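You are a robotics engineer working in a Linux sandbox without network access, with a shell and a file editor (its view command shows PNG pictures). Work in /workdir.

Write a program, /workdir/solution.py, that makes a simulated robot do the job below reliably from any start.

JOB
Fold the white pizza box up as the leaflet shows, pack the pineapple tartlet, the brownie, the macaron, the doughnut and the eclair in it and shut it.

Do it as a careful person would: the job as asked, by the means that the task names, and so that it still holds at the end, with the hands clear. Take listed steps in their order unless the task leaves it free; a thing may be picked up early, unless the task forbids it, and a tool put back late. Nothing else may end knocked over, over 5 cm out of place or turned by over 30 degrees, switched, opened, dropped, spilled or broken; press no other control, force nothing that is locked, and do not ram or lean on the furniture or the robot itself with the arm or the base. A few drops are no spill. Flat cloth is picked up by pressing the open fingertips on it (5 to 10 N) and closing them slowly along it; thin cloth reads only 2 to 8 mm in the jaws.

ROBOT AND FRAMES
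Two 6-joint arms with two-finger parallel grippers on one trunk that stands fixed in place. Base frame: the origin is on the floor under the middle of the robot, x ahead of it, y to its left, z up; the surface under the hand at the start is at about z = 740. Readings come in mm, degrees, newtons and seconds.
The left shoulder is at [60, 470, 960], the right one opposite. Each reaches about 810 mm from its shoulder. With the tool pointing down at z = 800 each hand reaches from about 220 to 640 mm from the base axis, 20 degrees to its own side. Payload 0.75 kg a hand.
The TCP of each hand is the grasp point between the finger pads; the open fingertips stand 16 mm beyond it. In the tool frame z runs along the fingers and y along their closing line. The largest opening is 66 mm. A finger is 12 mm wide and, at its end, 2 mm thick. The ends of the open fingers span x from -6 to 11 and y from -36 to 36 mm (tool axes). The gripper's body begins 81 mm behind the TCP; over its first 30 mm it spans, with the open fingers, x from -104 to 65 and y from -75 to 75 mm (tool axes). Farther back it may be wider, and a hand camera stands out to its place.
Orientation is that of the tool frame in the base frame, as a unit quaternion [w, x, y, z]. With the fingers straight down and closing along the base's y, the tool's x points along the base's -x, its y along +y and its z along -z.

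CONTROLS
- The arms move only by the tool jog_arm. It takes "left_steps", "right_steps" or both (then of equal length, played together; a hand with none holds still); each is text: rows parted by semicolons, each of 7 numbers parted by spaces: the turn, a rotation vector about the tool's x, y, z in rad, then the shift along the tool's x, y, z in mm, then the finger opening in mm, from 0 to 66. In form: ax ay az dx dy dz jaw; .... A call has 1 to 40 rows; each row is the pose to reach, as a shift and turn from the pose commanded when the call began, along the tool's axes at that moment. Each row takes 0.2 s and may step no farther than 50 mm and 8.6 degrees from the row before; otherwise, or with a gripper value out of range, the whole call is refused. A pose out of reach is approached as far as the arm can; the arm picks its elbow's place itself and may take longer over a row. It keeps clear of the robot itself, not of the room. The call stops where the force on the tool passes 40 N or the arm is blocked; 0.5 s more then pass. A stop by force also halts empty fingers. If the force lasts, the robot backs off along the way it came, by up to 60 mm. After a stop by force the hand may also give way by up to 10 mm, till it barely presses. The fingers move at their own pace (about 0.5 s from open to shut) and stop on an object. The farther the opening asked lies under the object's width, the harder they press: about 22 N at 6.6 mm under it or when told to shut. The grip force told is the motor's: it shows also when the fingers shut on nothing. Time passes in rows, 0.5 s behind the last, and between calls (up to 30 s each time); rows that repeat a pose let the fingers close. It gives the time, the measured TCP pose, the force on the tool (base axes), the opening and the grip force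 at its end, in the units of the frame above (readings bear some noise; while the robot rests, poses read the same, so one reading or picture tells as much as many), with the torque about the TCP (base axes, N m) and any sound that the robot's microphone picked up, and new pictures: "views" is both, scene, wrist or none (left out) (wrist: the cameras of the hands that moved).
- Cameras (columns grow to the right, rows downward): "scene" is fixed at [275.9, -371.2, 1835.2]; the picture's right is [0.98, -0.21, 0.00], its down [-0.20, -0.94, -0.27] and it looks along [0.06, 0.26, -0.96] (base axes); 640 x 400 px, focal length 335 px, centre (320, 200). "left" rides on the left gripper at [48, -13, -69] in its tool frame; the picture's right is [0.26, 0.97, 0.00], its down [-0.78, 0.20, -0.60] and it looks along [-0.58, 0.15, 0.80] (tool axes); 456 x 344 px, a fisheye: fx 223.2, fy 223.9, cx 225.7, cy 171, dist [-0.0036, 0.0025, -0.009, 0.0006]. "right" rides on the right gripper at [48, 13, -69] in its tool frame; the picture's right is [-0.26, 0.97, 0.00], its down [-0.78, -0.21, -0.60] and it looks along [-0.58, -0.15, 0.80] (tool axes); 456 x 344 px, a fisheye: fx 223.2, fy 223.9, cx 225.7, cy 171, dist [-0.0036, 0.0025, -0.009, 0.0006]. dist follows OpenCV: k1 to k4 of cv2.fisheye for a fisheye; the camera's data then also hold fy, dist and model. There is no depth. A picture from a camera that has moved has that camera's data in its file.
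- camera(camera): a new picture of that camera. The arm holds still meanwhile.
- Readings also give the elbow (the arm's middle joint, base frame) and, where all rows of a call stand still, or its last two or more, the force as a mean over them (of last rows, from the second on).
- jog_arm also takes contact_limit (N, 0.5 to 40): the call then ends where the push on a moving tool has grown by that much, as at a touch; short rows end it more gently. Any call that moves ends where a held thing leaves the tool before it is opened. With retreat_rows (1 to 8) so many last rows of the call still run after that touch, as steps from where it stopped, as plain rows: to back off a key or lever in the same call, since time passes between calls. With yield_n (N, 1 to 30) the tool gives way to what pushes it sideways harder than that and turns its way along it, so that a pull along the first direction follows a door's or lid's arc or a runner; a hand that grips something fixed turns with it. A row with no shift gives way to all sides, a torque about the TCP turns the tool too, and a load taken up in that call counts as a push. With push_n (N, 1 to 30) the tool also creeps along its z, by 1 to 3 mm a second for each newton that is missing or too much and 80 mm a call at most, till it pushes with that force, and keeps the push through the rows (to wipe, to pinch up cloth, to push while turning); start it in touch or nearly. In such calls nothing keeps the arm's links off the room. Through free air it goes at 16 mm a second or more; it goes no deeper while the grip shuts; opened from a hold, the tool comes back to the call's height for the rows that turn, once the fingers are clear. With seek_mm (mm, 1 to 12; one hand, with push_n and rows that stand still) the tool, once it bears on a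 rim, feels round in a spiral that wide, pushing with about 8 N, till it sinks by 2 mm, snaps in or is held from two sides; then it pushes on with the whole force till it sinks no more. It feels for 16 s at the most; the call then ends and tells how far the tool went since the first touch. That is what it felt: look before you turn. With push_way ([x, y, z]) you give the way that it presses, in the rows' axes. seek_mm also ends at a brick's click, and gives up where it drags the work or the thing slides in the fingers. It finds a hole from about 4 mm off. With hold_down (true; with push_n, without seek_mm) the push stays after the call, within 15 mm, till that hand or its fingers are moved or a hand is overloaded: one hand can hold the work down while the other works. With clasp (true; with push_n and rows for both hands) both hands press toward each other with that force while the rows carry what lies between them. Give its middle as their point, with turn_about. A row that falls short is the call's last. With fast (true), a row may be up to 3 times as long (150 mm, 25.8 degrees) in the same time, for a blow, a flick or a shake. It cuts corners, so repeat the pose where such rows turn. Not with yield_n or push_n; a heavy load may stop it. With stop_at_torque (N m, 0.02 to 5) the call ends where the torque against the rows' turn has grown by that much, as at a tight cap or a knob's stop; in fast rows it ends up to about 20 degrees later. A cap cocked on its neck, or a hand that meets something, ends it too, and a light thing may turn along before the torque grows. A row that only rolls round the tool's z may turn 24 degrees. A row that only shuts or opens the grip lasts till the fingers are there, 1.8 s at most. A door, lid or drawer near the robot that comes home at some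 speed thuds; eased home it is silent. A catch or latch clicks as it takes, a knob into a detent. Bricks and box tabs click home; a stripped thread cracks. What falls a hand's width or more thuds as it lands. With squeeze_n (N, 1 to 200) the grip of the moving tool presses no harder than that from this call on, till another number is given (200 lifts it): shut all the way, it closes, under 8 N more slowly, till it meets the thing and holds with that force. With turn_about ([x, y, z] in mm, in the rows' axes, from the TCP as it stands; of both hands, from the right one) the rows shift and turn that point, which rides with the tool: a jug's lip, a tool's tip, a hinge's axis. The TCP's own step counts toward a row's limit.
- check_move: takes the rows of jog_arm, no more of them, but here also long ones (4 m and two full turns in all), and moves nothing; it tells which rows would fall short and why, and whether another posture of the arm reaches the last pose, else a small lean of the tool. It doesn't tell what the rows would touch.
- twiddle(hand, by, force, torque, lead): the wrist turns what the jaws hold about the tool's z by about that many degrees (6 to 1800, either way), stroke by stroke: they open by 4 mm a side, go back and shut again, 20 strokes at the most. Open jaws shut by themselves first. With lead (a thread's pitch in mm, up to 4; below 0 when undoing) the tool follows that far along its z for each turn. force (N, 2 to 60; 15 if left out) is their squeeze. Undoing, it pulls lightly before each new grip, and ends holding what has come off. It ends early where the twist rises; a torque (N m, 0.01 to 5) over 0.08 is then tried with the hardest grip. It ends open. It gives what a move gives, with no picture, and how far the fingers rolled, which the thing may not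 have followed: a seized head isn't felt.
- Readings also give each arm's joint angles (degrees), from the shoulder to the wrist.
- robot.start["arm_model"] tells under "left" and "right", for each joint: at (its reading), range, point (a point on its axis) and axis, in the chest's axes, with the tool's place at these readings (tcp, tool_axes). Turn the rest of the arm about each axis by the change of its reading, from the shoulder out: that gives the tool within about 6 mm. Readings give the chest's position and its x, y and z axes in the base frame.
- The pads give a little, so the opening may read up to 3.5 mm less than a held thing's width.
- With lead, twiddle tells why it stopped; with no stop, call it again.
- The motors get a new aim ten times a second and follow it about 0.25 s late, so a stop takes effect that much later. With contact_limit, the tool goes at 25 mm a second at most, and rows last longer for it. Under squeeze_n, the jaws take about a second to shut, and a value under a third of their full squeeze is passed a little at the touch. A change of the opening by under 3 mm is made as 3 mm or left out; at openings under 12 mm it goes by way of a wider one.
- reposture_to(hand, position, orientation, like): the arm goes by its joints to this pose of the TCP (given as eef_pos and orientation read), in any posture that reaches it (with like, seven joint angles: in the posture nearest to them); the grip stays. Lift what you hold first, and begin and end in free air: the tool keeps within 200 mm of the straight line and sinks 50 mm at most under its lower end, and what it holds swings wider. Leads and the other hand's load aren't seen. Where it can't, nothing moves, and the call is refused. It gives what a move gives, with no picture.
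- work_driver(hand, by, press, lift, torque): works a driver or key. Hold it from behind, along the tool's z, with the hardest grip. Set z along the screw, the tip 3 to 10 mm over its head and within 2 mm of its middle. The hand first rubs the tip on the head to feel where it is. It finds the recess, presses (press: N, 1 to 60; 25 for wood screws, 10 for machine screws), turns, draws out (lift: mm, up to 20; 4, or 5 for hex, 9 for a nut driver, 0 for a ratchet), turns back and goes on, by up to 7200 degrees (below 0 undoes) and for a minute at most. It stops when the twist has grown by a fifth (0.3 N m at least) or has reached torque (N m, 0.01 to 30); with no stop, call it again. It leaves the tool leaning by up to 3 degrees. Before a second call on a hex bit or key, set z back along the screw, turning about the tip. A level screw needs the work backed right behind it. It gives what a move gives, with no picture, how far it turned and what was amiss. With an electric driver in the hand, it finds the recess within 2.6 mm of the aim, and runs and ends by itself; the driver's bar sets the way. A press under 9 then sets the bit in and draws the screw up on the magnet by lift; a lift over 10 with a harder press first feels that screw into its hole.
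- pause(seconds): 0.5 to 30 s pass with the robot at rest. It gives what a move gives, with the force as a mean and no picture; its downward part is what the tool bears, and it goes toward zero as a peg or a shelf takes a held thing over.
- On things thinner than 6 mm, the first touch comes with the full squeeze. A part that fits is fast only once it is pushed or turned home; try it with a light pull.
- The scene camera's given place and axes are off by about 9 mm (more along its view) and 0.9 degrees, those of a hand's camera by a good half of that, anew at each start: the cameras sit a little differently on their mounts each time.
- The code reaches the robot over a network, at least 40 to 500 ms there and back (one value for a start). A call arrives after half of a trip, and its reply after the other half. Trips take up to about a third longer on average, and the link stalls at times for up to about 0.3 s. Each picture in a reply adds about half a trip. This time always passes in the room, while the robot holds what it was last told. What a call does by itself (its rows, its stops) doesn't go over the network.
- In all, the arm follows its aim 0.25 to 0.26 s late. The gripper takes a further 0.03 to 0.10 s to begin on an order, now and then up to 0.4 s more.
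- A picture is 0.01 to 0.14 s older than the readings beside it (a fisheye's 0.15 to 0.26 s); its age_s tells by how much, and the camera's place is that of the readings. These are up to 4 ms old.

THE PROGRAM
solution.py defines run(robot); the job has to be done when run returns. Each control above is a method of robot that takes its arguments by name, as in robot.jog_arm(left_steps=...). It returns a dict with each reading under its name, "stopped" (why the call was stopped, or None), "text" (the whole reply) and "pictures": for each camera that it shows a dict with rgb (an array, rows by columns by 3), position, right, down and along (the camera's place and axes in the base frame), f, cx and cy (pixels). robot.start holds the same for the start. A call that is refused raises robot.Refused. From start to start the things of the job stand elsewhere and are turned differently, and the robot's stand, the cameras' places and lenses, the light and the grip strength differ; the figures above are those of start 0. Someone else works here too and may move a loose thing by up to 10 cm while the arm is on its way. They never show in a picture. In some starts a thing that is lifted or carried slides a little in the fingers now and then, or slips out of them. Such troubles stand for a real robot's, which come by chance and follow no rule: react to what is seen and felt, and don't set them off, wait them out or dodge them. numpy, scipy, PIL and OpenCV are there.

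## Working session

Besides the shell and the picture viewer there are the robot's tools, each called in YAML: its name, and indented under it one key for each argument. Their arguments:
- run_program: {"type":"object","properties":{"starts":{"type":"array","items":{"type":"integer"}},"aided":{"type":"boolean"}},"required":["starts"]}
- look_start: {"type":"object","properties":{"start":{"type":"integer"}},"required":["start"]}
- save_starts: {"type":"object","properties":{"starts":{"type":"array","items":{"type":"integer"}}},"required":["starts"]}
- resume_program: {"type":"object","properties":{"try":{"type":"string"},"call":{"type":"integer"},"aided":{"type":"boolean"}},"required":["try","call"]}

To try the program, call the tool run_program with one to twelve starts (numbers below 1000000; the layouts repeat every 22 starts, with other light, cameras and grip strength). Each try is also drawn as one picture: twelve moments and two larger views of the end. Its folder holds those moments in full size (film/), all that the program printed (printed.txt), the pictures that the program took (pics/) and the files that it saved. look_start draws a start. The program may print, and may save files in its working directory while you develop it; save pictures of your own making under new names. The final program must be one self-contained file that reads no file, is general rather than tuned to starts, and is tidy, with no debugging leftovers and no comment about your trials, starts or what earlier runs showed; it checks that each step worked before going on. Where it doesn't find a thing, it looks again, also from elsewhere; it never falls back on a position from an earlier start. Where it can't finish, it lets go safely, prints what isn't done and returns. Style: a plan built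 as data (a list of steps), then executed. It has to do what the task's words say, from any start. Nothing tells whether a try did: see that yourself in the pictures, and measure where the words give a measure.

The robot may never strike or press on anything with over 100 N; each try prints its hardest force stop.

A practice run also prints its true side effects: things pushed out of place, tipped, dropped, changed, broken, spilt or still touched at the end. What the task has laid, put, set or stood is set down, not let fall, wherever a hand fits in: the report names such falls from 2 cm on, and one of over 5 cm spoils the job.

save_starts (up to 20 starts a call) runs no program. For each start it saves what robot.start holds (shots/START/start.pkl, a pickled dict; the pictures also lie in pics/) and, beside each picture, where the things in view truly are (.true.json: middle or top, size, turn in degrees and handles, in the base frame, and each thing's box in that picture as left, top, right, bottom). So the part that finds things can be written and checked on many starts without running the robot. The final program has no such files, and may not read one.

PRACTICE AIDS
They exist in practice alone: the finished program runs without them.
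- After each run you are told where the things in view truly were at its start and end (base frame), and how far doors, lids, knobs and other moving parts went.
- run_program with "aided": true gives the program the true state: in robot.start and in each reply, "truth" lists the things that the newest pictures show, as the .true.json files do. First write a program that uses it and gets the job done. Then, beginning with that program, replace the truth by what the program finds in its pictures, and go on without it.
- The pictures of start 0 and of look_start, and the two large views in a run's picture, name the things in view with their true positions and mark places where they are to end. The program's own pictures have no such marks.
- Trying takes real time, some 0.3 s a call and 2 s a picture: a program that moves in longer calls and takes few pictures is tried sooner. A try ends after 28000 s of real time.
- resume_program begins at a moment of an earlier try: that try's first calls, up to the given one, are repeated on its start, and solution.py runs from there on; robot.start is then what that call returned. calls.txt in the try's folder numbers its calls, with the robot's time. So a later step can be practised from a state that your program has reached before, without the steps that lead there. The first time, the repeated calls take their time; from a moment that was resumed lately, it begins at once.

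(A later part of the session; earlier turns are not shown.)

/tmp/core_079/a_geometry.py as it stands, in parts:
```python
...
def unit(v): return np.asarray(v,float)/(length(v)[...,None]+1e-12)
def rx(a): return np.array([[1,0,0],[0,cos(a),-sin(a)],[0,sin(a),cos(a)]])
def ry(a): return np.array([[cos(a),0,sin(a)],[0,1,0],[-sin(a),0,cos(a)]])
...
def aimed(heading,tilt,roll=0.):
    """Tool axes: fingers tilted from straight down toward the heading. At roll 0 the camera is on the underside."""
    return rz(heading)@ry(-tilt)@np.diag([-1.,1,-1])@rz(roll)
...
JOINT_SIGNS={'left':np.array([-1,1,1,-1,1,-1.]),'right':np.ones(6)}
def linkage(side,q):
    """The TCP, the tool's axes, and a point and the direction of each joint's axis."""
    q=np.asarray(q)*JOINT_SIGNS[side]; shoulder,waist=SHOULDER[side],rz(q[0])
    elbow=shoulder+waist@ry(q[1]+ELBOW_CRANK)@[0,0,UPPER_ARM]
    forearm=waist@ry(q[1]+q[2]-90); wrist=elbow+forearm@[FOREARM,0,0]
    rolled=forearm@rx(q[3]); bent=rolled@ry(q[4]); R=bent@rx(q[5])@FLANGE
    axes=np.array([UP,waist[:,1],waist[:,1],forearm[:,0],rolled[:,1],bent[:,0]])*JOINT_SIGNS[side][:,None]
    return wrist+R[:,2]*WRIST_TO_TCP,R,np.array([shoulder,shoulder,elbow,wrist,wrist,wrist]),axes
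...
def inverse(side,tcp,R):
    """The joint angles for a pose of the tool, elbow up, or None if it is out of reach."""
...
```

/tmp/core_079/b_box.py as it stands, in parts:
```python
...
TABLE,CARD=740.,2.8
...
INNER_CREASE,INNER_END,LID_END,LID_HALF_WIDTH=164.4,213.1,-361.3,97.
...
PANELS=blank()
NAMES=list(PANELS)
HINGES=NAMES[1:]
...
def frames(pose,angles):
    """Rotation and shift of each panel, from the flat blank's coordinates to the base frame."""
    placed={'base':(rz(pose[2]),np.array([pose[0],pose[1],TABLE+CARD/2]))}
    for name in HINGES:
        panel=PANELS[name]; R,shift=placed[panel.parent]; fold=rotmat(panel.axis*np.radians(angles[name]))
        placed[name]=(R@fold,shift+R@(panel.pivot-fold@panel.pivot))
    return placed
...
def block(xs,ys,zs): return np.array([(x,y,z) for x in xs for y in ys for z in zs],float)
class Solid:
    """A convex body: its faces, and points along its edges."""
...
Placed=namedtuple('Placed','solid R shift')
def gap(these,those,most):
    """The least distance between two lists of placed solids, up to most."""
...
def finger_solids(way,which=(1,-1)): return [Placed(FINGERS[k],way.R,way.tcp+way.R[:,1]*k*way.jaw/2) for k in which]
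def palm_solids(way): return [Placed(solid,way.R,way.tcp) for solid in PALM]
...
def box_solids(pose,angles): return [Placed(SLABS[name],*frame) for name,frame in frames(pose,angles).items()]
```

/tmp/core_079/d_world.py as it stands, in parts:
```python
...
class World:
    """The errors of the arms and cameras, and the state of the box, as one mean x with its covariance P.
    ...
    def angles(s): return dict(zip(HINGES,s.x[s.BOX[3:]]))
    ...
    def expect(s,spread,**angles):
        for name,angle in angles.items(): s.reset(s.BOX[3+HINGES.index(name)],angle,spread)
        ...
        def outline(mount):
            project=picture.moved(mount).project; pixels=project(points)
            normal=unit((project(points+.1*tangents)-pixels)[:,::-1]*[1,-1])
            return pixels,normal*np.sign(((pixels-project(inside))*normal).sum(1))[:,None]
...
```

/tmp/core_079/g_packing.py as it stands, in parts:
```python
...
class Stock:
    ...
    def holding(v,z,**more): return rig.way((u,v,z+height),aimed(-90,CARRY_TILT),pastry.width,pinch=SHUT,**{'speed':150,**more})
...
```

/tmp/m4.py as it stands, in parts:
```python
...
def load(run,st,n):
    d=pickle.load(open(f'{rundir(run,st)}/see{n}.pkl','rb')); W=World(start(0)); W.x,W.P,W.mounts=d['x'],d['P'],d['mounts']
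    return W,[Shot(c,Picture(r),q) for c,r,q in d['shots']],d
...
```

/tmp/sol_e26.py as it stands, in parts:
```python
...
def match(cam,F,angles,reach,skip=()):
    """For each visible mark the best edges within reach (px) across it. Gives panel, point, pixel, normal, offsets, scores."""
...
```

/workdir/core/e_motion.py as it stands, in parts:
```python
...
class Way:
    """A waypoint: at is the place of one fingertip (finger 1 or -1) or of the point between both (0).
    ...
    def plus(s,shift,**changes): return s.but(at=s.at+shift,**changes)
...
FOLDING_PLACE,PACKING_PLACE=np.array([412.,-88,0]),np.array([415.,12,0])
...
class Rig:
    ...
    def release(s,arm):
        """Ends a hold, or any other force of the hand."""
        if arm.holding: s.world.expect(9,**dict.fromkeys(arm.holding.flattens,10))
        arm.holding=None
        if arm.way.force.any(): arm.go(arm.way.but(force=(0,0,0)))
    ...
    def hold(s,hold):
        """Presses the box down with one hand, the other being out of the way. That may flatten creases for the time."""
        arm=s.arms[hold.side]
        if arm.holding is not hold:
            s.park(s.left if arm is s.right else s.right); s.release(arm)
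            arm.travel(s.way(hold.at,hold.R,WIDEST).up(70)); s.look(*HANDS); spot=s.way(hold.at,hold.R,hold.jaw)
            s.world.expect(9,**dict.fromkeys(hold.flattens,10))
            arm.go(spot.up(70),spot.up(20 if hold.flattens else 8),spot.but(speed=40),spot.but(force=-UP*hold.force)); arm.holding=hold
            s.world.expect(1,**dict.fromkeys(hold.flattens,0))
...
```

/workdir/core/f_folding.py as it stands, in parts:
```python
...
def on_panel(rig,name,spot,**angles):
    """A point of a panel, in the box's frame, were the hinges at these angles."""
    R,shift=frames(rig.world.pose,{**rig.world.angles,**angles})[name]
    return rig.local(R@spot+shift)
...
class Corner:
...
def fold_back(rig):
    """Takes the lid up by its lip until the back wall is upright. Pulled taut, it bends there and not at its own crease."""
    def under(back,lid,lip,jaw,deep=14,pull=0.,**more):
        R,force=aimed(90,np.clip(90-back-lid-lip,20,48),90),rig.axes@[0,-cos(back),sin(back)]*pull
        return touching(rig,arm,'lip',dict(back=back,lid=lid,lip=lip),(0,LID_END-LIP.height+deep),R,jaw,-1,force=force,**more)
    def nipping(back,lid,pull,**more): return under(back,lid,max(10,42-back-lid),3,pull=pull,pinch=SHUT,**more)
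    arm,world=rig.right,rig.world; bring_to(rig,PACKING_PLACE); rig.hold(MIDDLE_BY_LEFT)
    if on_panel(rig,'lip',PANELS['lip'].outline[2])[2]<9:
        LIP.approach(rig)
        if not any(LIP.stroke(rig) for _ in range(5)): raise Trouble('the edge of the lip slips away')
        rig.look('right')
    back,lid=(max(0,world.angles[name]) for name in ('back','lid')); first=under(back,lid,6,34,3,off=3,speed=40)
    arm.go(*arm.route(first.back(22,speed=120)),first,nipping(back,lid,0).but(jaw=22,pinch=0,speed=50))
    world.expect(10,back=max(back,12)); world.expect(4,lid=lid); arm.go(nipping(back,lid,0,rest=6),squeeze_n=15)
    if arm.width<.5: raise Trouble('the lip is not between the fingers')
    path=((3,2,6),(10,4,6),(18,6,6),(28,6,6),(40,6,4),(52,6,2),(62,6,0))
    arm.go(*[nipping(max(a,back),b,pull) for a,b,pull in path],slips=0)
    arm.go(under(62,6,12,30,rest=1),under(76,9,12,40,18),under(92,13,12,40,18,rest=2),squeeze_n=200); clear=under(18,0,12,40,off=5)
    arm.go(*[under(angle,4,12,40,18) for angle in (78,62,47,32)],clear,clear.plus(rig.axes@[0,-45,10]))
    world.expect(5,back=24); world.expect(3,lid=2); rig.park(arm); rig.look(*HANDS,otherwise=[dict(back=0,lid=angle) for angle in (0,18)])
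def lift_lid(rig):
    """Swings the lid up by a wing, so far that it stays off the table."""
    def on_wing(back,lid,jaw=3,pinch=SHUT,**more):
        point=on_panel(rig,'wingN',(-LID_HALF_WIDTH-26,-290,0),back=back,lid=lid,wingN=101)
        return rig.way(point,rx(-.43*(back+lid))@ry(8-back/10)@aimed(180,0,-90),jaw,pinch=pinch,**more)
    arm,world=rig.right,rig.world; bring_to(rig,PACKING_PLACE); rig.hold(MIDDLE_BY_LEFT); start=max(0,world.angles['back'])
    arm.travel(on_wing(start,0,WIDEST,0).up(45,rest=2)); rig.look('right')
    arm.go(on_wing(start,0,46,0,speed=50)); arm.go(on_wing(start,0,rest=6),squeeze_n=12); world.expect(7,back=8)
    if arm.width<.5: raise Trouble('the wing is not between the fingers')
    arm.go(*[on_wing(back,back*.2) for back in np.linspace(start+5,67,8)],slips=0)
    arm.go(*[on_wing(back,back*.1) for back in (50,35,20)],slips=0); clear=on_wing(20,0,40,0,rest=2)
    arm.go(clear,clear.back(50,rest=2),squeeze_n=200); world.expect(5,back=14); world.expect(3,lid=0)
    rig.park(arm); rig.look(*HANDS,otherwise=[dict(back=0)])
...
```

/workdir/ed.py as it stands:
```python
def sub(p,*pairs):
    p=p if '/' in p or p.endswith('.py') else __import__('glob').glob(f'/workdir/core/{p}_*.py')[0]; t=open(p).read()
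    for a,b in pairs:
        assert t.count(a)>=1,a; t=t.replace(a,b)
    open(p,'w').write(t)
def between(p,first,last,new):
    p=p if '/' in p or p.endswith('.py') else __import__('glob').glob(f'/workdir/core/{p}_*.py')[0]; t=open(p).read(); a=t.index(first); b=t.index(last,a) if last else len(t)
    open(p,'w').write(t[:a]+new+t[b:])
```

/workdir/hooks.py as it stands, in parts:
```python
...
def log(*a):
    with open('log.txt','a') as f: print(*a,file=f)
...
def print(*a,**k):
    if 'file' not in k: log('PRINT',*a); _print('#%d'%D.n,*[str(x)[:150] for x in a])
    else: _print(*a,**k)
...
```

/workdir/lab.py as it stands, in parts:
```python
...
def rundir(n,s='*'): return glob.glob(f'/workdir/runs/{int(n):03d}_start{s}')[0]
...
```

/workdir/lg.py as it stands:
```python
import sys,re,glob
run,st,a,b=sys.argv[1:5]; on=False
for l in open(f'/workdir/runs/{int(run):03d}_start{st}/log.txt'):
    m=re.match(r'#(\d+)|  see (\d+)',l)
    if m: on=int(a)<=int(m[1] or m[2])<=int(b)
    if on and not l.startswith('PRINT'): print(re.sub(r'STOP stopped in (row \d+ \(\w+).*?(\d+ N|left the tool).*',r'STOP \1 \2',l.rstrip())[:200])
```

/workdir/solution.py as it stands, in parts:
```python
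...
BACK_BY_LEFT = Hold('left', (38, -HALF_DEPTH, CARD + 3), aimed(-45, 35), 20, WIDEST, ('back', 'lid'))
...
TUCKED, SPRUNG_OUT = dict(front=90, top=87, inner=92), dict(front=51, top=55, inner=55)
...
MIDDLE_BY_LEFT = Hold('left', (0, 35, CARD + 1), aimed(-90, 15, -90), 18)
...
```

resume_program:
  try: "078_start33"
  call: 129
  aided: true

```text
start 33: the program ran to its end; ended at 623 s after 116 calls; force stops 0; side effects: sweets box is still touched; picture: runs/081_start33/film.png
truly, at the start (base frame, mm): white pizza box middle [420.0, -24.0, 741.0], turned -175.0 degrees; pineapple tartlet middle [354.0, 276.0, 756.0], turned -95.0 degrees; white pizza box inside top [420.0, -26.0, 743.0], turned -175.0 degrees; brownie middle [363.0, 378.0, 755.0], turned -83.0 degrees; macaron middle [434.0, 263.0, 756.0], turned -95.0 degrees; doughnut middle [513.0, 264.0, 754.0], turned -95.0 degrees; eclair middle [485.0, 365.0, 755.0], turned -87.0 degrees; baking tray middle [436.0, 319.0, 746.0], turned -95.0 degrees; white pizza box right side middle [293.0, -35.0, 741.0], turned to 0.0 degrees (shut 90.0, open 0.0); white pizza box right front ear middle [282.0, 97.0, 741.0], turned to -0.0 degrees (shut 90.0, open 0.0); white pizza box inner wall middle [403.0, 165.0, 741.0], turned to 0.0 degrees (shut 90.0, open 0.0); white pizza box right back ear middle [304.0, -166.0, 741.0], turned to 0.0 degrees (shut 90.0, open 0.0); white pizza box front wall middle [408.0, 108.0, 741.0], turned to -0.0 degrees (shut 90.0, open 0.0); white pizza box wall top middle [406.0, 137.0, 741.0], turned to -0.0 degrees (shut 90.0, open 0.0); white pizza box back wall middle [431.0, -156.0, 741.0], turned to -0.0 degrees (shut 90.0, open 0.0); leaflet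 middle [707.0, 218.0, 873.0], turned -88.0 degrees
truly, at the end (base frame, mm): white pizza box middle [409.0, 18.0, 741.0], turned 180.0 degrees; pineapple tartlet middle [354.0, 276.0, 756.0], turned -95.0 degrees; white pizza box inside top [409.0, 16.0, 743.0], turned 180.0 degrees; brownie middle [363.0, 378.0, 755.0], turned -83.0 degrees; macaron middle [434.0, 263.0, 756.0], turned -95.0 degrees; doughnut middle [513.0, 264.0, 754.0], turned -95.0 degrees; eclair middle [485.0, 365.0, 755.0], turned -87.0 degrees; white pizza box inner wall middle [409.0, 117.0, 768.0], turned to 97.4 degrees (shut 90.0, open 0.0); white pizza box front wall middle [409.0, 125.0, 767.0], turned to 89.5 degrees (shut 90.0, open 0.0); white pizza box wall top middle [409.0, 121.0, 793.0], turned to 81.7 degrees (shut 90.0, open 0.0); white pizza box left side middle [510.0, 17.0, 767.0], turned to 91.1 degrees (shut 90.0, open 0.0); white pizza box right side middle [308.0, 18.0, 767.0], turned to 90.9 degrees (shut 90.0, open 0.0); white pizza box lid middle [408.0, -241.0, 745.0], turned to -2.1 degrees (shut 90.0, open 0.0); white pizza box lid flap middle [408.0, -350.0, 767.0], turned to 70.0 degrees (shut 90.0, open 0.0); white pizza box left lid wing middle [504.0, -245.0, 766.0], turned to 94.1 degrees (shut 90.0, open 0.0); white pizza box left back ear middle [481.0, -86.0, 766.0], turned to 90.4 degrees (shut 90.0, open 0.0)
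truly, parts that move: white pizza box right side turns from 90 (shut) to 0 (open) degrees: 0 at the start, 0 to 91 on the way, 90.9 at the end; white pizza box right front ear turns from 90 (shut) to 0 (open) degrees: -0 at the start, -0 to -0 on the way, -0 at the end; white pizza box inner wall turns from 90 (shut) to 0 (open) degrees: 0 at the start, 0 to 98.8 on the way, 97.4 at the end; white pizza box right back ear turns from 90 (shut) to 0 (open) degrees: 0 at the start, 0 to 91.4 on the way, 91.1 at the end; white pizza box front wall turns from 90 (shut) to 0 (open) degrees: -0 at the start, -0 to 89.7 on the way, 89.5 at the end; white pizza box wall top turns from 90 (shut) to 0 (open) degrees: -0 at the start, -0 to 82.1 on the way, 81.7 at the end; white pizza box back wall turns from 90 (shut) to 0 (open) degrees: -0 at the start, -0 to 90.5 on the way, 73 at the end; white pizza box left back ear turns from 90 (shut) to 0 (open) degrees: 90.7 at the start, 90.4 to 90.7 on the way, 90.4 at the end
end t622 cpu6 16 steps
```

```bash
cd /workdir && python lg.py 81 33 152 300 | cut -c1-150 | sed 's/top=86~2(8.) inner=91~2(9.)//' | grep -v "stroke:127[138]"
```

```text
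  see 152 r 32 0.84 m29 [413.9  13.5  -0.3] err [ 3.9 -1.5 -0.3]  0.1s
#153 t383 fold_back:1539 |r 1,-387,20 off 1,-3,0 w22/22 F 9,-2,-9 lid=2 lip=19
#154 t386 fold_back:1542 |r 0,-385,19 off 0,-1,-1 w3/3 F -7,5,4 lip=33
#155 t390 fold_back:1546 |r -1,-218,259 off -1,-3,-5 w2/3 F -9,-6,-6 P409,14,0 back=59 lid=10 lip=4
#156 t394 fold_back:1547 |r 1,-43,273 off 1,-1,0 w40/40 F -9,-12,-3 P409,15,0 back=90 lid=14 lip=16
#157 t399 fold_back:1549 |r -1,-423,97 off -1,1,0 w40/40 F -1,1,-7 back=24
#158 t404 park:1079 |r 2,-282,136 off 0,-1,1 w64/66 F 2,0,5 lid=-2
  see 160 l+r 145 0.72 m85 [413.5  12.   -0.6] err [ 4.5 -3.  -0.6]  0.3s
== STEP fold the near wing of the lid at call 160
#161 t408 release:1067 |l 3,34,5 off 2,-1,2 w0/0 F -2,1,-7
#162 t411 hold:1087 |l 39,-106,77 off 1,1,1 w66/66 F -11,18,3
  see 164 l+r 167 0.70 m96 [412.7  12.5  -0.5] err [ 3.7 -2.5 -0.5] 0.1s
#165 t416 hold:1091 |l 38,-106,5 off 0,1,-1 w66/66 F -6,9,23 P408,16,-1 back=0 lid=-0
#166 t423 approach:1249 |r -90,-235,28 off -1,0,0 w64/66 F 2,2,5
  see 167 r 35 0.83 m30 [412.1  13.3  -0.6] err [ 4.1 -2.7  0.4] inner=91~2(98) 0.0s
#171 t435 stroke:1279 |r -94,-236,3 off -6,-1,-1 w42/43 F -20,-7,19 wingN=36
#172 t439 stroke:1284 |r -89,-234,30 off 0,1,2 w65/66 F 7,7,-6 wingN=13
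  see 173 r 35 0.82 m28 [410.9  13.   -0.2] err [ 1.9 -3.  -0.2] inner=91~2(98) 0.1s
#177 t450 stroke:1279 |r -93,-235,4 off -5,0,0 w40/45 F -20,-5,15 wingN=67
#178 t454 stroke:1284 |r -88,-235,37 off 1,0,1 w65/66 F 8,8,-6 wingN=31
  see 179 r 37 0.83 m31 [413.   13.5  -0.4] err [ 4.  -2.5 -0.4] inner=91~2(98) 0.1s
#180 t461 push_over:1313 |r -68,-235,7 off -7,0,1 w46/45 F -17,-9,22 wingN=172
#181 t464 fold_lid_flap:1352 |r -103,-235,74 off 0,0,2 w45/45 F -1,0,-8 wingN=95
  see 182 r 25 0.83 m19 [412.6  13.8  -0.3] err [ 3.6 -2.2 -0.3] inner=91~2(98) 0.1s
== STEP fold the far wing of the lid at call 182
#183 t472 approach:1249 |r 89,-295,29 off 0,0,2 w66/66 F 3,1,4
  see 184 r 56 0.77 m41 [412.8  14.   -0.5] err [ 3.8 -2.  -0.5] inner=91~2(98) 0.0s
#188 t484 stroke:1279 |r 87,-297,4 off -1,-2,0 w46/48 F 16,3,3 wingF=38
#189 t488 stroke:1284 |r 89,-295,28 off 0,0,0 w66/66 F -16,-6,3 wingF=15
  see 190 r 56 0.71 m35 [413.2  13.3  -1.4] err [ 4.2 -2.7 -0.4] inner=91~2(98) 0.1s
#194 t499 stroke:1279 |r 87,-297,4 off -1,-2,0 w42/49 F 12,3,18 P410,16,-2 wingF=68
#195 t503 stroke:1284 |r 89,-294,35 off 0,1,0 w64/66 F -15,-5,3 P410,15,-2 wingF=31
  see 196 r 56 0.74 m35 [412.8  13.   -1.9] err [ 2.8 -2.   0.1] inner=91~2(98) 0.1s
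#197 t510 push_over:1313 |r 64,-296,7 off 4,-1,1 w45/45 F 12,2,15 wingF=172
#198 t514 fold_lid_flap:1352 |r 102,-295,73 off -1,0,1 w45/45 F -1,0,-7 wingF=94
  see 199 r 43 0.69 m19 [417.4  12.5  -4.3] err [ 7.4 -2.5 -2.3] wingN=103~2(95) 0.3s
== STEP fold the lip of the lid at call 199
#200 t516 park:1079 |r 18,-283,136 off 0,-3,1 w66/66 F 12,6,-1
#201 t519 release:1067 |l 39,-107,10 off -1,-3,4 w66/66 F 8,-13,-8 P410,16,-2
#202 t522 slide_formed:1172 |l 0,102,89 off 0,-1,2 w66/66 F 10,-12,-5
  see 204 l+r 158 0.76 m105 [414.4  12.2  -2.8] err [ 4.4 -3.8 -0.8]  wingN=101~1(95) 0.1s
#205 t525 slide_formed:1175 |l 0,104,19 off 0,1,2 w32/32 F 2,-1,4
#206 t528 slide_formed:1176 |l -1,104,17 off -1,1,0 w8/10 F -4,4,4 P409,15,-2
#207 t529 slide_formed:1179 |l 0,105,17 off 0,2,0 w8/10 F 10,-10,-8 P410,16,0
#208 t532 slide_formed:1180 |l 0,104,88 off 0,1,1 w66/66 F 0,1,-8 P410,17,0
  see 210 l+r 159 0.74 m105 [414.1  13.4  -0.8] err [ 4.1 -3.6 -0.8]  wingN=100~1(95) 0.1s
#211 t536 hold:1087 |l 38,-105,77 off 0,2,1 w66/66 F -11,17,3
  see 213 l+r 176 0.75 m107 [413.5  13.4  -0.5] err [ 3.5 -3.6 -0.5] wingN=99~1(95) 0.1s
#214 t541 hold:1091 |l 38,-105,5 off 0,2,-1 w66/66 F 10,-15,21
#215 t546 approach:1249 |r 0,-355,28 off 0,-2,0 w66/66 F 0,0,5
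  see 216 r 28 0.84 m25 [414.7  14.2  -0.4] err [ 4.7 -2.8 -0.4] inner=91~2(98) wingN=99~1(95) 0.0s
#220 t556 stroke:1279 |r -1,-356,4 off -1,-4,0 w40/45 F -4,-15,14 lip=71
#221 t561 stroke:1284 |r 0,-353,39 off 0,0,1 w66/66 F 5,1,-6 lip=33
  see 222 r 29 0.76 m22 [412.8  13.2  -0.4] err [ 2.8 -3.8 -0.4] inner=91~2(97) lip=37~2(33) wingN=99~1(95) 0.1s
#223 t566 push_over:1313 |r 2,-340,24 off 2,-1,0 w46/45 F -7,-6,7 lip=133
#224 t569 fold_lid_flap:1352 |r 0,-383,69 off 0,-1,1 w45/45 F -1,0,-9 lip=70
  see 225 r 37 0.80 m26 [412.4  13.5  -0.2] err [ 2.4 -3.5 -0.2]  wingN=99~1(95) 0.1s
== STEP look over the flaps at call 225
#226 t572 release:1067 |l 39,-108,12 off 1,-1,6 w66/66 F -2,3,-6 P409,18,0
#227 t577 park:1079 |l -18,212,136 off 0,-2,1 w66/66 F 10,-8,-4
#228 t582 park:1079 |r 3,-282,135 off -1,-1,0 w66/66 F 2,0,5
  see 231 l+r+s 393 0.75 m270 [413.1  14.5  -0.7] err [ 4.1 -3.5 -0.7]  0.1s
== STEP lift the lid off the table at call 231
#232 t587 hold:1087 |l -1,36,75 off -1,1,1 w66/66 F 0,0,4
  see 234 l+r 186 0.72 m115 [413.5  13.3  -0.7] err [ 4.5 -4.7 -0.7] top=85~2(82) inner=90~2(97) 0.1s
#235 t592 hold:1091 |l -1,37,3 off -1,2,-1 w0/0 F 9,-7,22
#236 t599 lift_lid:1568 |r -92,-289,74 off 0,1,-1 w66/66 F 2,0,5
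  see 237 r 11 0.77 m9 [414.4  16.   -0.5] err [ 5.4 -2.  -0.5] top=85~2(82) inner=90~2(97) 0.1s
#238 t601 lift_lid:1570 |r -93,-289,32 off -1,0,1 w46/46 F 2,2,5
#239 t606 lift_lid:1571 |r -95,-290,29 off -3,0,-2 w2/3 F 2,0,4 wingN=98
#240 t610 lift_lid:1575 |r -96,-124,182 off -4,0,-1 w2/3 F -14,-19,-4 back=73 lid=3 wingN=93
#241 t612 lift_lid:1576 |r -94,-266,95 off -2,2,3 w2/3 F 7,10,-3 wingN=97
#242 t615 lift_lid:1578 |r -87,-263,137 off -1,0,0 w40/40 F 0,-1,-7 lid=-2 wingN=95
#243 t622 park:1079 |r 2,-286,134 off -1,-2,-1 w64/66 F -10,-5,0
  see 245 l+r 143 0.75 m87 [413.6  14.5  -0.7] err [ 4.6 -3.5 -0.7] top=85~2(82) inner=90~2(97) 0.2s
== FAILED lift the lid off the table
```

```bash
cd /workdir
cat > s_tmp.py <<'E'
from lab import *
FORE=Solid(block((0,300),(-32,32),(-30,30)),12.)
def solids(side,q,jaw):
    p,R,pts,ax=linkage(side,q); w=Way(p,R,jaw); w=w.plus(w.tip); x=unit(pts[3]-pts[2]); y=ax[2]*JOINT_SIGNS[side][2]
    return finger_solids(w)+palm_solids(w)+[Placed(FORE,np.array([x,y,np.cross(x,y)]).T,pts[2])]
pose=PACKING_PLACE; O=np.array([*pose[:2],TABLE])
base=dict.fromkeys(HINGES,0.); base.update(TUCKED,sideN=90,sideF=90,frontEarN=90,frontEarF=90,backEarN=90,backEarF=90,wingN=95,wingF=95,lip=70)
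h=MIDDLE_BY_LEFT; wl=Way(O+h.at,h.R); L=solids('left',inverse('left',wl.tcp,wl.R),0)
for back,lid in ((73,3),(84,2),(90,2)):
 for v in (-290,-265,-240):
  for turn in (34,28,22,16):
   for lean in (1,8):
    A={**base,'back':back,'lid':lid}; R,sh=frames(pose,{**A,'wingN':97})['wingN']
    w=Way(R@[-LID_HALF_WIDTH-26,v,0]+sh,rx(-turn)@ry(lean)@aimed(180,0,-90),3); q=inverse('right',w.tcp,w.R)
    if q is None: print(back,v,turn,lean,'none'); continue
    S=box_solids(pose,A); H=solids('right',q,3)
    if lean==1 or q[2]<33: print(back,v,turn,lean,'q3',round(q[2]),'q5',round(q[4]),{n:round(gap(H,[S[NAMES.index(n)]],40)) for n in ('lid','lip')},'left',round(gap(H,L,80)))
E
python s_tmp.py; rm s_tmp.py
```

```text
73 -290 34 1 q3 56 q5 112 {'lid': 19, 'lip': 21} left 56
73 -290 28 1 q3 62 q5 106 {'lid': 18, 'lip': 15} left 77
73 -290 22 1 q3 68 q5 99 {'lid': 18, 'lip': 9} left 80
73 -290 16 1 q3 74 q5 92 {'lid': 19, 'lip': 3} left 80
73 -265 34 1 q3 57 q5 110 {'lid': 18, 'lip': 20} left 39
73 -265 28 1 q3 63 q5 103 {'lid': 18, 'lip': 14} left 42
73 -265 22 1 q3 69 q5 96 {'lid': 18, 'lip': 8} left 50
73 -265 16 1 q3 75 q5 89 {'lid': 19, 'lip': 5} left 55
73 -240 34 1 q3 56 q5 108 {'lid': 18, 'lip': 8} left 39
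73 -240 28 1 q3 63 q5 100 {'lid': 18, 'lip': -1} left 39
73 -240 22 1 q3 69 q5 93 {'lid': 18, 'lip': -9} left 39
73 -240 16 1 q3 75 q5 86 {'lid': 15, 'lip': -12} left 42
84 -290 34 1 q3 39 q5 121 {'lid': 18, 'lip': 11} left 38
84 -290 34 8 q3 28 q5 129 {'lid': 19, 'lip': 9} left 38
84 -290 28 1 q3 48 q5 112 {'lid': 18, 'lip': 5} left 51
84 -290 22 1 q3 56 q5 104 {'lid': 19, 'lip': -2} left 60
84 -290 16 1 q3 63 q5 97 {'lid': 20, 'lip': -11} left 70
84 -265 34 1 q3 42 q5 117 {'lid': 18, 'lip': 11} left 32
84 -265 34 8 q3 33 q5 124 {'lid': 18, 'lip': 9} left 29
84 -265 28 1 q3 51 q5 108 {'lid': 19, 'lip': 8} left 38
84 -265 22 1 q3 59 q5 101 {'lid': 19, 'lip': 2} left 52
84 -265 16 1 q3 66 q5 93 {'lid': 20, 'lip': -8} left 62
84 -240 34 1 q3 44 q5 113 {'lid': 18, 'lip': -6} left 30
84 -240 28 1 q3 53 q5 105 {'lid': 16, 'lip': -12} left 33
84 -240 22 1 q3 61 q5 97 {'lid': 11, 'lip': -13} left 40
84 -240 16 1 q3 68 q5 89 {'lid': 4, 'lip': -11} left 40
90 -290 34 1 q3 20 q5 130 {'lid': 18, 'lip': 5} left 32
90 -290 34 8 none
90 -290 28 1 q3 37 q5 117 {'lid': 19, 'lip': -2} left 33
90 -290 28 8 q3 25 q5 126 {'lid': 19, 'lip': -2} left 33
90 -290 22 1 q3 48 q5 108 {'lid': 20, 'lip': -11} left 44
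90 -290 16 1 q3 56 q5 100 {'lid': 14, 'lip': -10} left 56
90 -265 34 1 q3 30 q5 123 {'lid': 19, 'lip': 8} left 32
90 -265 34 8 none
90 -265 28 1 q3 43 q5 112 {'lid': 19, 'lip': 2} left 32
90 -265 22 1 q3 52 q5 103 {'lid': 20, 'lip': -8} left 37
90 -265 16 1 q3 60 q5 95 {'lid': 14, 'lip': -15} left 50
90 -240 34 1 q3 35 q5 118 {'lid': 16, 'lip': -12} left 26
90 -240 34 8 q3 21 q5 127 {'lid': 14, 'lip': -15} left 18
90 -240 28 1 q3 46 q5 108 {'lid': 11, 'lip': -13} left 32
90 -240 22 1 q3 55 q5 99 {'lid': 4, 'lip': -11} left 32
90 -240 16 1 q3 63 q5 91 {'lid': -1, 'lip': -10} left 41
```

```bash
cd /workdir && for s in 25 26 33 38; do awk '/STEP fold up the back/,/STEP shut/' runs/078_start$s/log.txt | grep -o "^#[0-9]* t[0-9]*\|back=[-0-9~()]*" | grep -B1 back | grep -v "^--" | tr '\n' ' '; echo; done; cat > /tmp/e3.py <<'E'
import sys; sys.path.insert(0,'/workdir')
from ed import *
sub('f',("(-LID_HALF_WIDTH-26,-290,0)","(-LID_HALF_WIDTH-26,-272,0)"),("rx(-.43*(back+lid))","rx(-.39*(back+lid))"),
("[on_wing(back,back*.2) for back in np.linspace(start+5,67,8)]","[on_wing(back,back*.05) for back in np.linspace(start+5,82,9)]"),
("[on_wing(back,back*.1) for back in (50,35,20)]","[on_wing(back,back*.05) for back in (65,50,35,20)]"),
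('"""Takes the lid up by its lip until the back wall is upright. Pulled taut, it bends there and not at its own crease."""','"""Takes the lid up by its lip until the back wall is upright, pulling it taut so that its own crease stays flat."""'))
E
python /tmp/e3.py && python dry.py 11 10 only=lift_lid 2>&1 | tail -8 | cut -c1-330; python build.py dev resume=078_start33:129 fails=1
```

```text
#232 t559 back=26 
#298 t699 back=90 #299 t704 back=26 
#238 t610 back=26 
#271 t748 back=90 #272 t753 back=27 
The box is folded, packed and shut.
11 time 743 calls 212 pics 104 cpu 5
2045 lines; long: []
```

resume_program:
  try: "078_start33"
  call: 129
  aided: true

```text
start 33: the program ran to its end; ended at 801 s after 191 calls; force stops 0; side effects: none; picture: runs/082_start33/film.png
truly, at the start (base frame, mm): white pizza box middle [420.0, -24.0, 741.0], turned -175.0 degrees; pineapple tartlet middle [354.0, 276.0, 756.0], turned -95.0 degrees; white pizza box inside top [420.0, -26.0, 743.0], turned -175.0 degrees; brownie middle [363.0, 378.0, 755.0], turned -83.0 degrees; macaron middle [434.0, 263.0, 756.0], turned -95.0 degrees; doughnut middle [513.0, 264.0, 754.0], turned -95.0 degrees; eclair middle [485.0, 365.0, 755.0], turned -87.0 degrees; baking tray middle [436.0, 319.0, 746.0], turned -95.0 degrees; white pizza box right side middle [293.0, -35.0, 741.0], turned to 0.0 degrees (shut 90.0, open 0.0); white pizza box right front ear middle [282.0, 97.0, 741.0], turned to -0.0 degrees (shut 90.0, open 0.0); white pizza box inner wall middle [403.0, 165.0, 741.0], turned to 0.0 degrees (shut 90.0, open 0.0); white pizza box right back ear middle [304.0, -166.0, 741.0], turned to 0.0 degrees (shut 90.0, open 0.0); white pizza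 box front wall middle [408.0, 108.0, 741.0], turned to -0.0 degrees (shut 90.0, open 0.0); white pizza box wall top middle [406.0, 137.0, 741.0], turned to -0.0 degrees (shut 90.0, open 0.0); white pizza box back wall middle [431.0, -156.0, 741.0], turned to -0.0 degrees (shut 90.0, open 0.0); leaflet middle [707.0, 218.0, 873.0], turned -88.0 degrees
truly, at the end (base frame, mm): white pizza box wall top middle [414.0, 115.0, 793.0], turned to 81.8 degrees (shut 90.0, open 0.0); white pizza box front wall middle [414.0, 118.0, 767.0], turned to 89.5 degrees (shut 90.0, open 0.0); white pizza box inner wall middle [414.0, 111.0, 768.0], turned to 97.4 degrees (shut 90.0, open 0.0); baking tray middle [436.0, 319.0, 746.0], turned -95.0 degrees; white pizza box back wall middle [406.0, -95.0, 767.0], turned to 89.9 degrees (shut 90.0, open 0.0); white pizza box lid middle [410.0, 6.0, 789.0], turned to 92.0 degrees (shut 90.0, open 0.0); white pizza box right lid wing middle [315.0, 13.0, 769.0], turned to 94.7 degrees (shut 90.0, open 0.0); white pizza box right side middle [309.0, 15.0, 767.0], turned to 90.9 degrees (shut 90.0, open 0.0); white pizza box left side middle [511.0, 8.0, 767.0], turned to 91.1 degrees (shut 90.0, open 0.0); leaflet middle [707.0, 218.0, 873.0], turned -88.0 degrees
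truly, parts that move: white pizza box right side turns from 90 (shut) to 0 (open) degrees: 0 at the start, 0 to 91 on the way, 90.9 at the end; white pizza box right front ear turns from 90 (shut) to 0 (open) degrees: -0 at the start, -0 to -0 on the way, -0 at the end; white pizza box inner wall turns from 90 (shut) to 0 (open) degrees: 0 at the start, 0 to 98.7 on the way, 97.4 at the end; white pizza box right back ear turns from 90 (shut) to 0 (open) degrees: 0 at the start, 0 to 91.4 on the way, 91 at the end; white pizza box front wall turns from 90 (shut) to 0 (open) degrees: -0 at the start, -0 to 90.5 on the way, 89.5 at the end; white pizza box wall top turns from 90 (shut) to 0 (open) degrees: -0 at the start, -0 to 81.8 on the way, 81.8 at the end; white pizza box back wall turns from 90 (shut) to 0 (open) degrees: -0 at the start, -0 to 90.5 on the way, 89.9 at the end; white pizza box left back ear turns from 90 (shut) to 0 (open) degrees: 90.7 at the start, 90.4 to 90.7 on the way, 90.4 at the end
#320 The box is folded, packed and shut.
end t800 cpu16 26 steps
```

```bash
cd /workdir && awk '/STEP look over the flaps/,/STEP find the pastries/' runs/082_start33/log.txt | cut -c1-150 | sed 's/top=8.~2(8.) inner=9.~2(9.)//'; awk '/STEP shut/,0' runs/082_start33/log.txt | cut -c1-150| sed 's/top=8.~2(8.) inner=9.~2(9.)//'
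cat > s_tmp.py <<'E'
from lab import *
import re
d=rundir(82,33); P=sorted(glob.glob(d+'/film/*.png')); print([os.path.basename(p) for p in P])
E
python s_tmp.py; rm s_tmp.py
```

```text
== STEP look over the flaps at call 210
#211 t544 release:1067 |l 40,-107,7 off -1,-2,1 w66/66 F -2,3,-6
#212 t549 park:1079 |l -22,216,136 off 1,0,1 w66/66 F 11,-8,-3
#213 t554 park:1079 |r 14,-279,134 off 0,-1,-1 w66/66 F 2,1,5
  see 216 l+r+s 391 0.77 m281 [413.2  12.4  -2. ] err [ 4.2 -1.6 -0. ]  0.1s
== STEP lift the lid off the table at call 216
#217 t559 hold:1087 |l -3,38,72 off -3,3,-2 w66/66 F -10,10,3
  see 219 l+r 191 0.72 m117 [413.1  10.   -2. ] err [ 4.1 -4.   0. ]  0.0s
#220 t563 hold:1091 |l 0,37,3 off 0,2,-1 w0/0 F -4,5,20 P409,13,-2
#221 t570 lift_lid:1568 |r -92,-273,71 off 0,-1,-1 w66/66 F 2,2,6
  see 222 r 21 0.80 m19 [413.7  11.3  -2.2] err [ 4.7 -1.7 -0.2]  0.0s
#223 t573 lift_lid:1570 |r -91,-272,27 off 1,0,0 w46/46 F 2,0,6
#224 t578 lift_lid:1571 |r -94,-272,24 off -2,0,-3 w2/3 F 4,3,8 wingN=98
#225 t582 lift_lid:1575 |r -96,-96,165 off -4,0,-3 w2/3 F -15,-24,-4 back=83 lid=3 wingN=92
#226 t584 lift_lid:1576 |r -93,-250,87 off -1,2,3 w2/3 F 5,9,-2 wingN=97
#227 t587 lift_lid:1578 |r -88,-246,131 off -1,0,0 w40/40 F 0,0,-7 lid=-2 wingN=95
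#228 t594 park:1079 |r 11,-281,135 off -1,-1,0 w64/66 F -10,-5,1
  see 230 l+r 148 0.73 m94 [413.7  10.4  -1.9] err [ 4.7 -2.6  0.1]  0.1s
== STEP stand the lid up with its flaps at call 230
#231 t601 push_lid:1595 |r 1,-354,36 off 1,-1,-1 w0/0 F 3,-2,4
#232 t606 push_lid:1598 |r 0,-73,188 off 0,-4,-2 w0/0 F -9,-10,1 lid=14
#233 t610 raise_back:1611 |r -1,-393,91 off -1,0,0 w0/0 F -1,1,-8 lid=-1
#234 t616 park:1079 |r 10,-279,136 off -1,-1,1 w66/66 F 1,1,5
  see 236 l+r 136 0.72 m83 [414.1  10.6  -2.1] err [ 5.1 -2.4 -0.1]  0.2s
== STEP find the pastries at call 236
== STEP shut the lid at call 300
#301 t751 hold:1087 |l 0,103,124 off 0,0,1 w66/66 F 11,-9,-4
  see 303 l+r 166 0.75 m114 [413.4  10.7  -1.9] err [ 4.4 -2.3  0.1] inner=89~2(97) 0.1s
#304 t756 hold:1091 |l 0,105,54 off 0,2,0 w0/0 F 1,0,20
#305 t763 push_lid:1595 |r 0,-337,87 off 0,-1,-1 w0/0 F 3,-2,4
#306 t768 push_lid:1598 |r 0,-41,146 off 0,-3,2 w0/0 F -8,-8,4 back=90 lid=36
#307 t770 release:1067 |l 2,104,55 off 2,1,2 w0/0 F -2,1,-6
#308 t772 swing_lid_over:1645 |l -1,172,148 off -1,2,-2 w45/45 F -1,0,-8
#309 t774 swing_lid_over:1646 |r 1,-38,94 off 1,0,4 w0/0 F 2,2,6 lid=60
#310 t777 shut_lid:1661 |l -1,47,129 off -1,-2,1 w45/45 F 14,-18,0 P410,13,-2 lid=64
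#311 t780 shut_lid:1663 |r 0,-112,38 off 0,-1,0 w0/0 F -6,-5,5
#312 t784 shut_lid:1666 |l 1,65,75 off 1,0,3 w29/30 F -10,10,3 P410,11,-2 back=88 lid=86 lip=91
#313 t787 shut_lid:1669 |l -2,72,48 off -2,4,-6 w46/46 F 0,0,6 back=90 lid=92 lip=88
#314 t790 shut_lid:1670 |l 0,129,165 off 0,1,1 w46/46 F 12,-11,-1
#315 t792 shut_lid:1671 |r 1,-153,40 off 1,-1,2 w0/0 F 8,5,-9
#316 t795 park:1079 |l -26,214,136 off 0,-1,1 w66/66 F 9,-8,-3
#317 t800 park:1079 |r 10,-279,137 off -1,-1,2 w66/66 F -1,-1,-7
  see 320 l+r+s 247 0.80 m173 [413.4   9.4  -2.2] err ? inner=89~2(97) 1.8s
PRINT The box is folded, packed and shut.
['00_327s.png', '01_363s.png', '02_383s.png', '03_427s.png', '04_477s.png', '05_509s.png', '06_555s.png', '07_584s.png', '08_653s.png', '09_727s.png', '10_768s.png', '11_801s.png']
```

View /workdir/runs/082_start33/film.png

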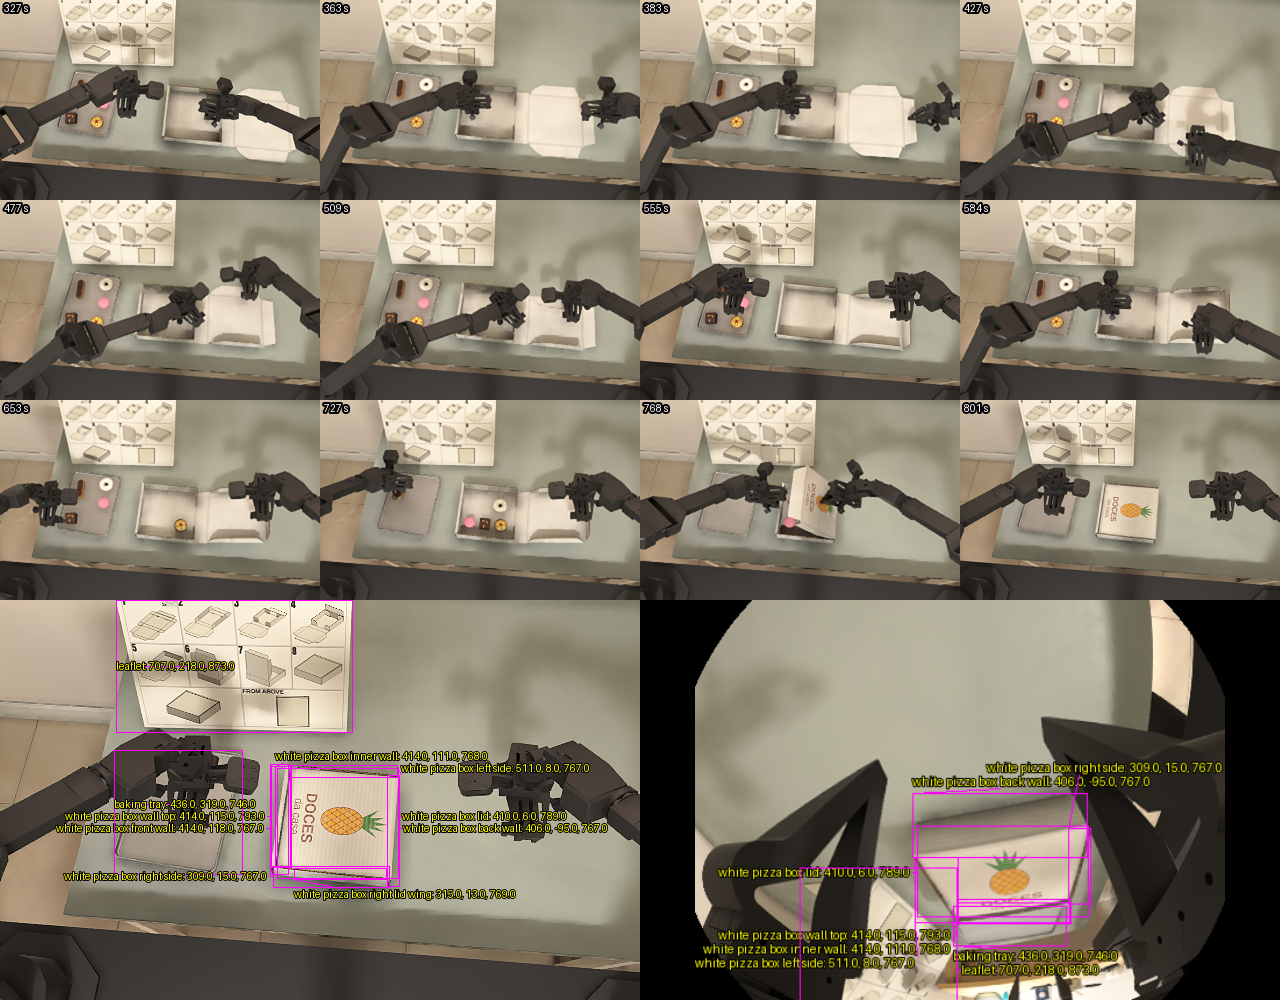

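```bash
cd /workdir && cat > s_tmp.py <<'E'
from lab import *
import re
for r,s in ((82,33),(78,33),(78,26),(78,25),(78,38)):
    d=rundir(r,s); out=[]
    for l in open(d+'/log.txt'):
        m=re.match(r'== STEP (.*) at call (\d+)',l)
        if m and any(k in m[1] for k in ('near wing','lift the lid','stand the','back wall','find the pas','shut')):
            x=pickle.load(open(f'{d}/st{m[2]}.pkl','rb'))['x'][World.BOX[3:]]; A=dict(zip(HINGES,x)); out.append(f"{m[1][:14]}: {A['back']:.1f}/{A['lid']:.1f}/{A['lip']:.0f}")
    print(r,s,' | '.join(out))
E
python s_tmp.py; rm s_tmp.py; awk '/STEP fold up the back/,/STEP look over the flaps/' runs/082_start33/log.txt | grep -c . ; grep -n "def look_over\|def find_pastries" -A8 core/g_packing.py | head -30
```

```text
82 33 fold up the ba: 0.1/-0.1/0 | fold the near : 22.5/-0.2/17 | lift the lid o: -0.4/0.3/72 | stand the lid : 13.5/-0.9/72 | find the pastr: 24.4/1.5/72 | shut the lid: 25.2/0.5/73
78 33 fold the near : 0.1/-0.1/0 | lift the lid o: 0.0/-0.0/73 | fold up the ba: 16.4/-0.6/73 | find the pastr: 26.1/-1.0/73 | shut the lid: 26.6/-1.6/72
78 26 fold the near : 0.1/-0.2/0 | lift the lid o: 0.0/-0.1/72 | fold up the ba: 16.7/-1.1/72 | find the pastr: 24.0/1.2/72 | shut the lid: 24.4/0.5/73
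78 25 fold the near : 0.1/-0.2/0 | lift the lid o: 0.0/-0.0/73 | fold up the ba: 16.9/-1.7/73 | find the pastr: 24.0/1.0/73 | shut the lid: 25.0/-0.0/73
78 38 fold the near : 0.2/-0.2/0 | lift the lid o: 0.1/-0.1/70 | fold up the ba: 16.4/0.7/71 | find the pastr: 25.9/1.4/71 | shut the lid: 26.2/0.8/71
81
84:def find_pastries(rig,*pastries):
85-    """Looks from one place after the other until it knows where the pastries stand. Each search begins elsewhere."""
86-    def missing(): return [pastry.name for pastry in pastries if pastry not in rig.stock.stands]
87-    first=rig.stock.searches%len(TRAY_VIEWS); rig.stock.searches+=bool(missing())
88-    for view in (*TRAY_VIEWS[first:],*TRAY_VIEWS[:first],box_view(rig),*OTHER_VIEWS):
89-        if missing(): rig.release(rig.left); rig.left.travel(view); rig.stock.glance()
90-    if missing(): raise Trouble('not to be seen: '+', '.join(missing()))
91-'## Packing'
92-CARRY_TILT,GRIP_HEIGHT,OVER_PASTRIES,OVER_RIM=12.,8.,37.,63.
--
155:def look_over(rig):
156-    """Makes sure that all the pastries lie in the box, looking closely at any that does not show from high up."""
157-    rig.left.travel(box_view(rig)); rig.look(*HANDS); seen=rig.stock.glance()
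158-    for pastry in PASTRIES:
159-        if pastry not in seen:
160-            rig.left.travel(Way(rig.stock.stands[pastry].foot+UP*85,rig.axes@aimed(-90,CARRY_TILT),WIDEST,rest=2)); rig.stock.confirm(pastry,16)
```

```bash
cd /workdir && cat > /tmp/e4.py <<'E'
import sys; sys.path.insert(0,'/workdir')
from ed import *
sub('f',("    if on_panel(rig,'lip',PANELS['lip'].outline[2])[2]<9:","    if world.angles['lip']<10 and world.angles['back']+world.angles['lid']<5:"))
sub('e',("s.world.expect(9,**dict.fromkeys(arm.holding.flattens,10))","s.world.expect(7,**dict.fromkeys(arm.holding.flattens,4))"),
("s.world.expect(9,**dict.fromkeys(hold.flattens,10))","s.world.expect(9,**dict.fromkeys(hold.flattens,8))"))
E
python /tmp/e4.py && python dry.py 11 3 only=fold_back 2>&1 | tail -3 | cut -c1-200; python build.py dev
```

```text
The box is folded, packed and shut.
11 time 742 calls 212 pics 104 cpu 5
2045 lines; long: []
```

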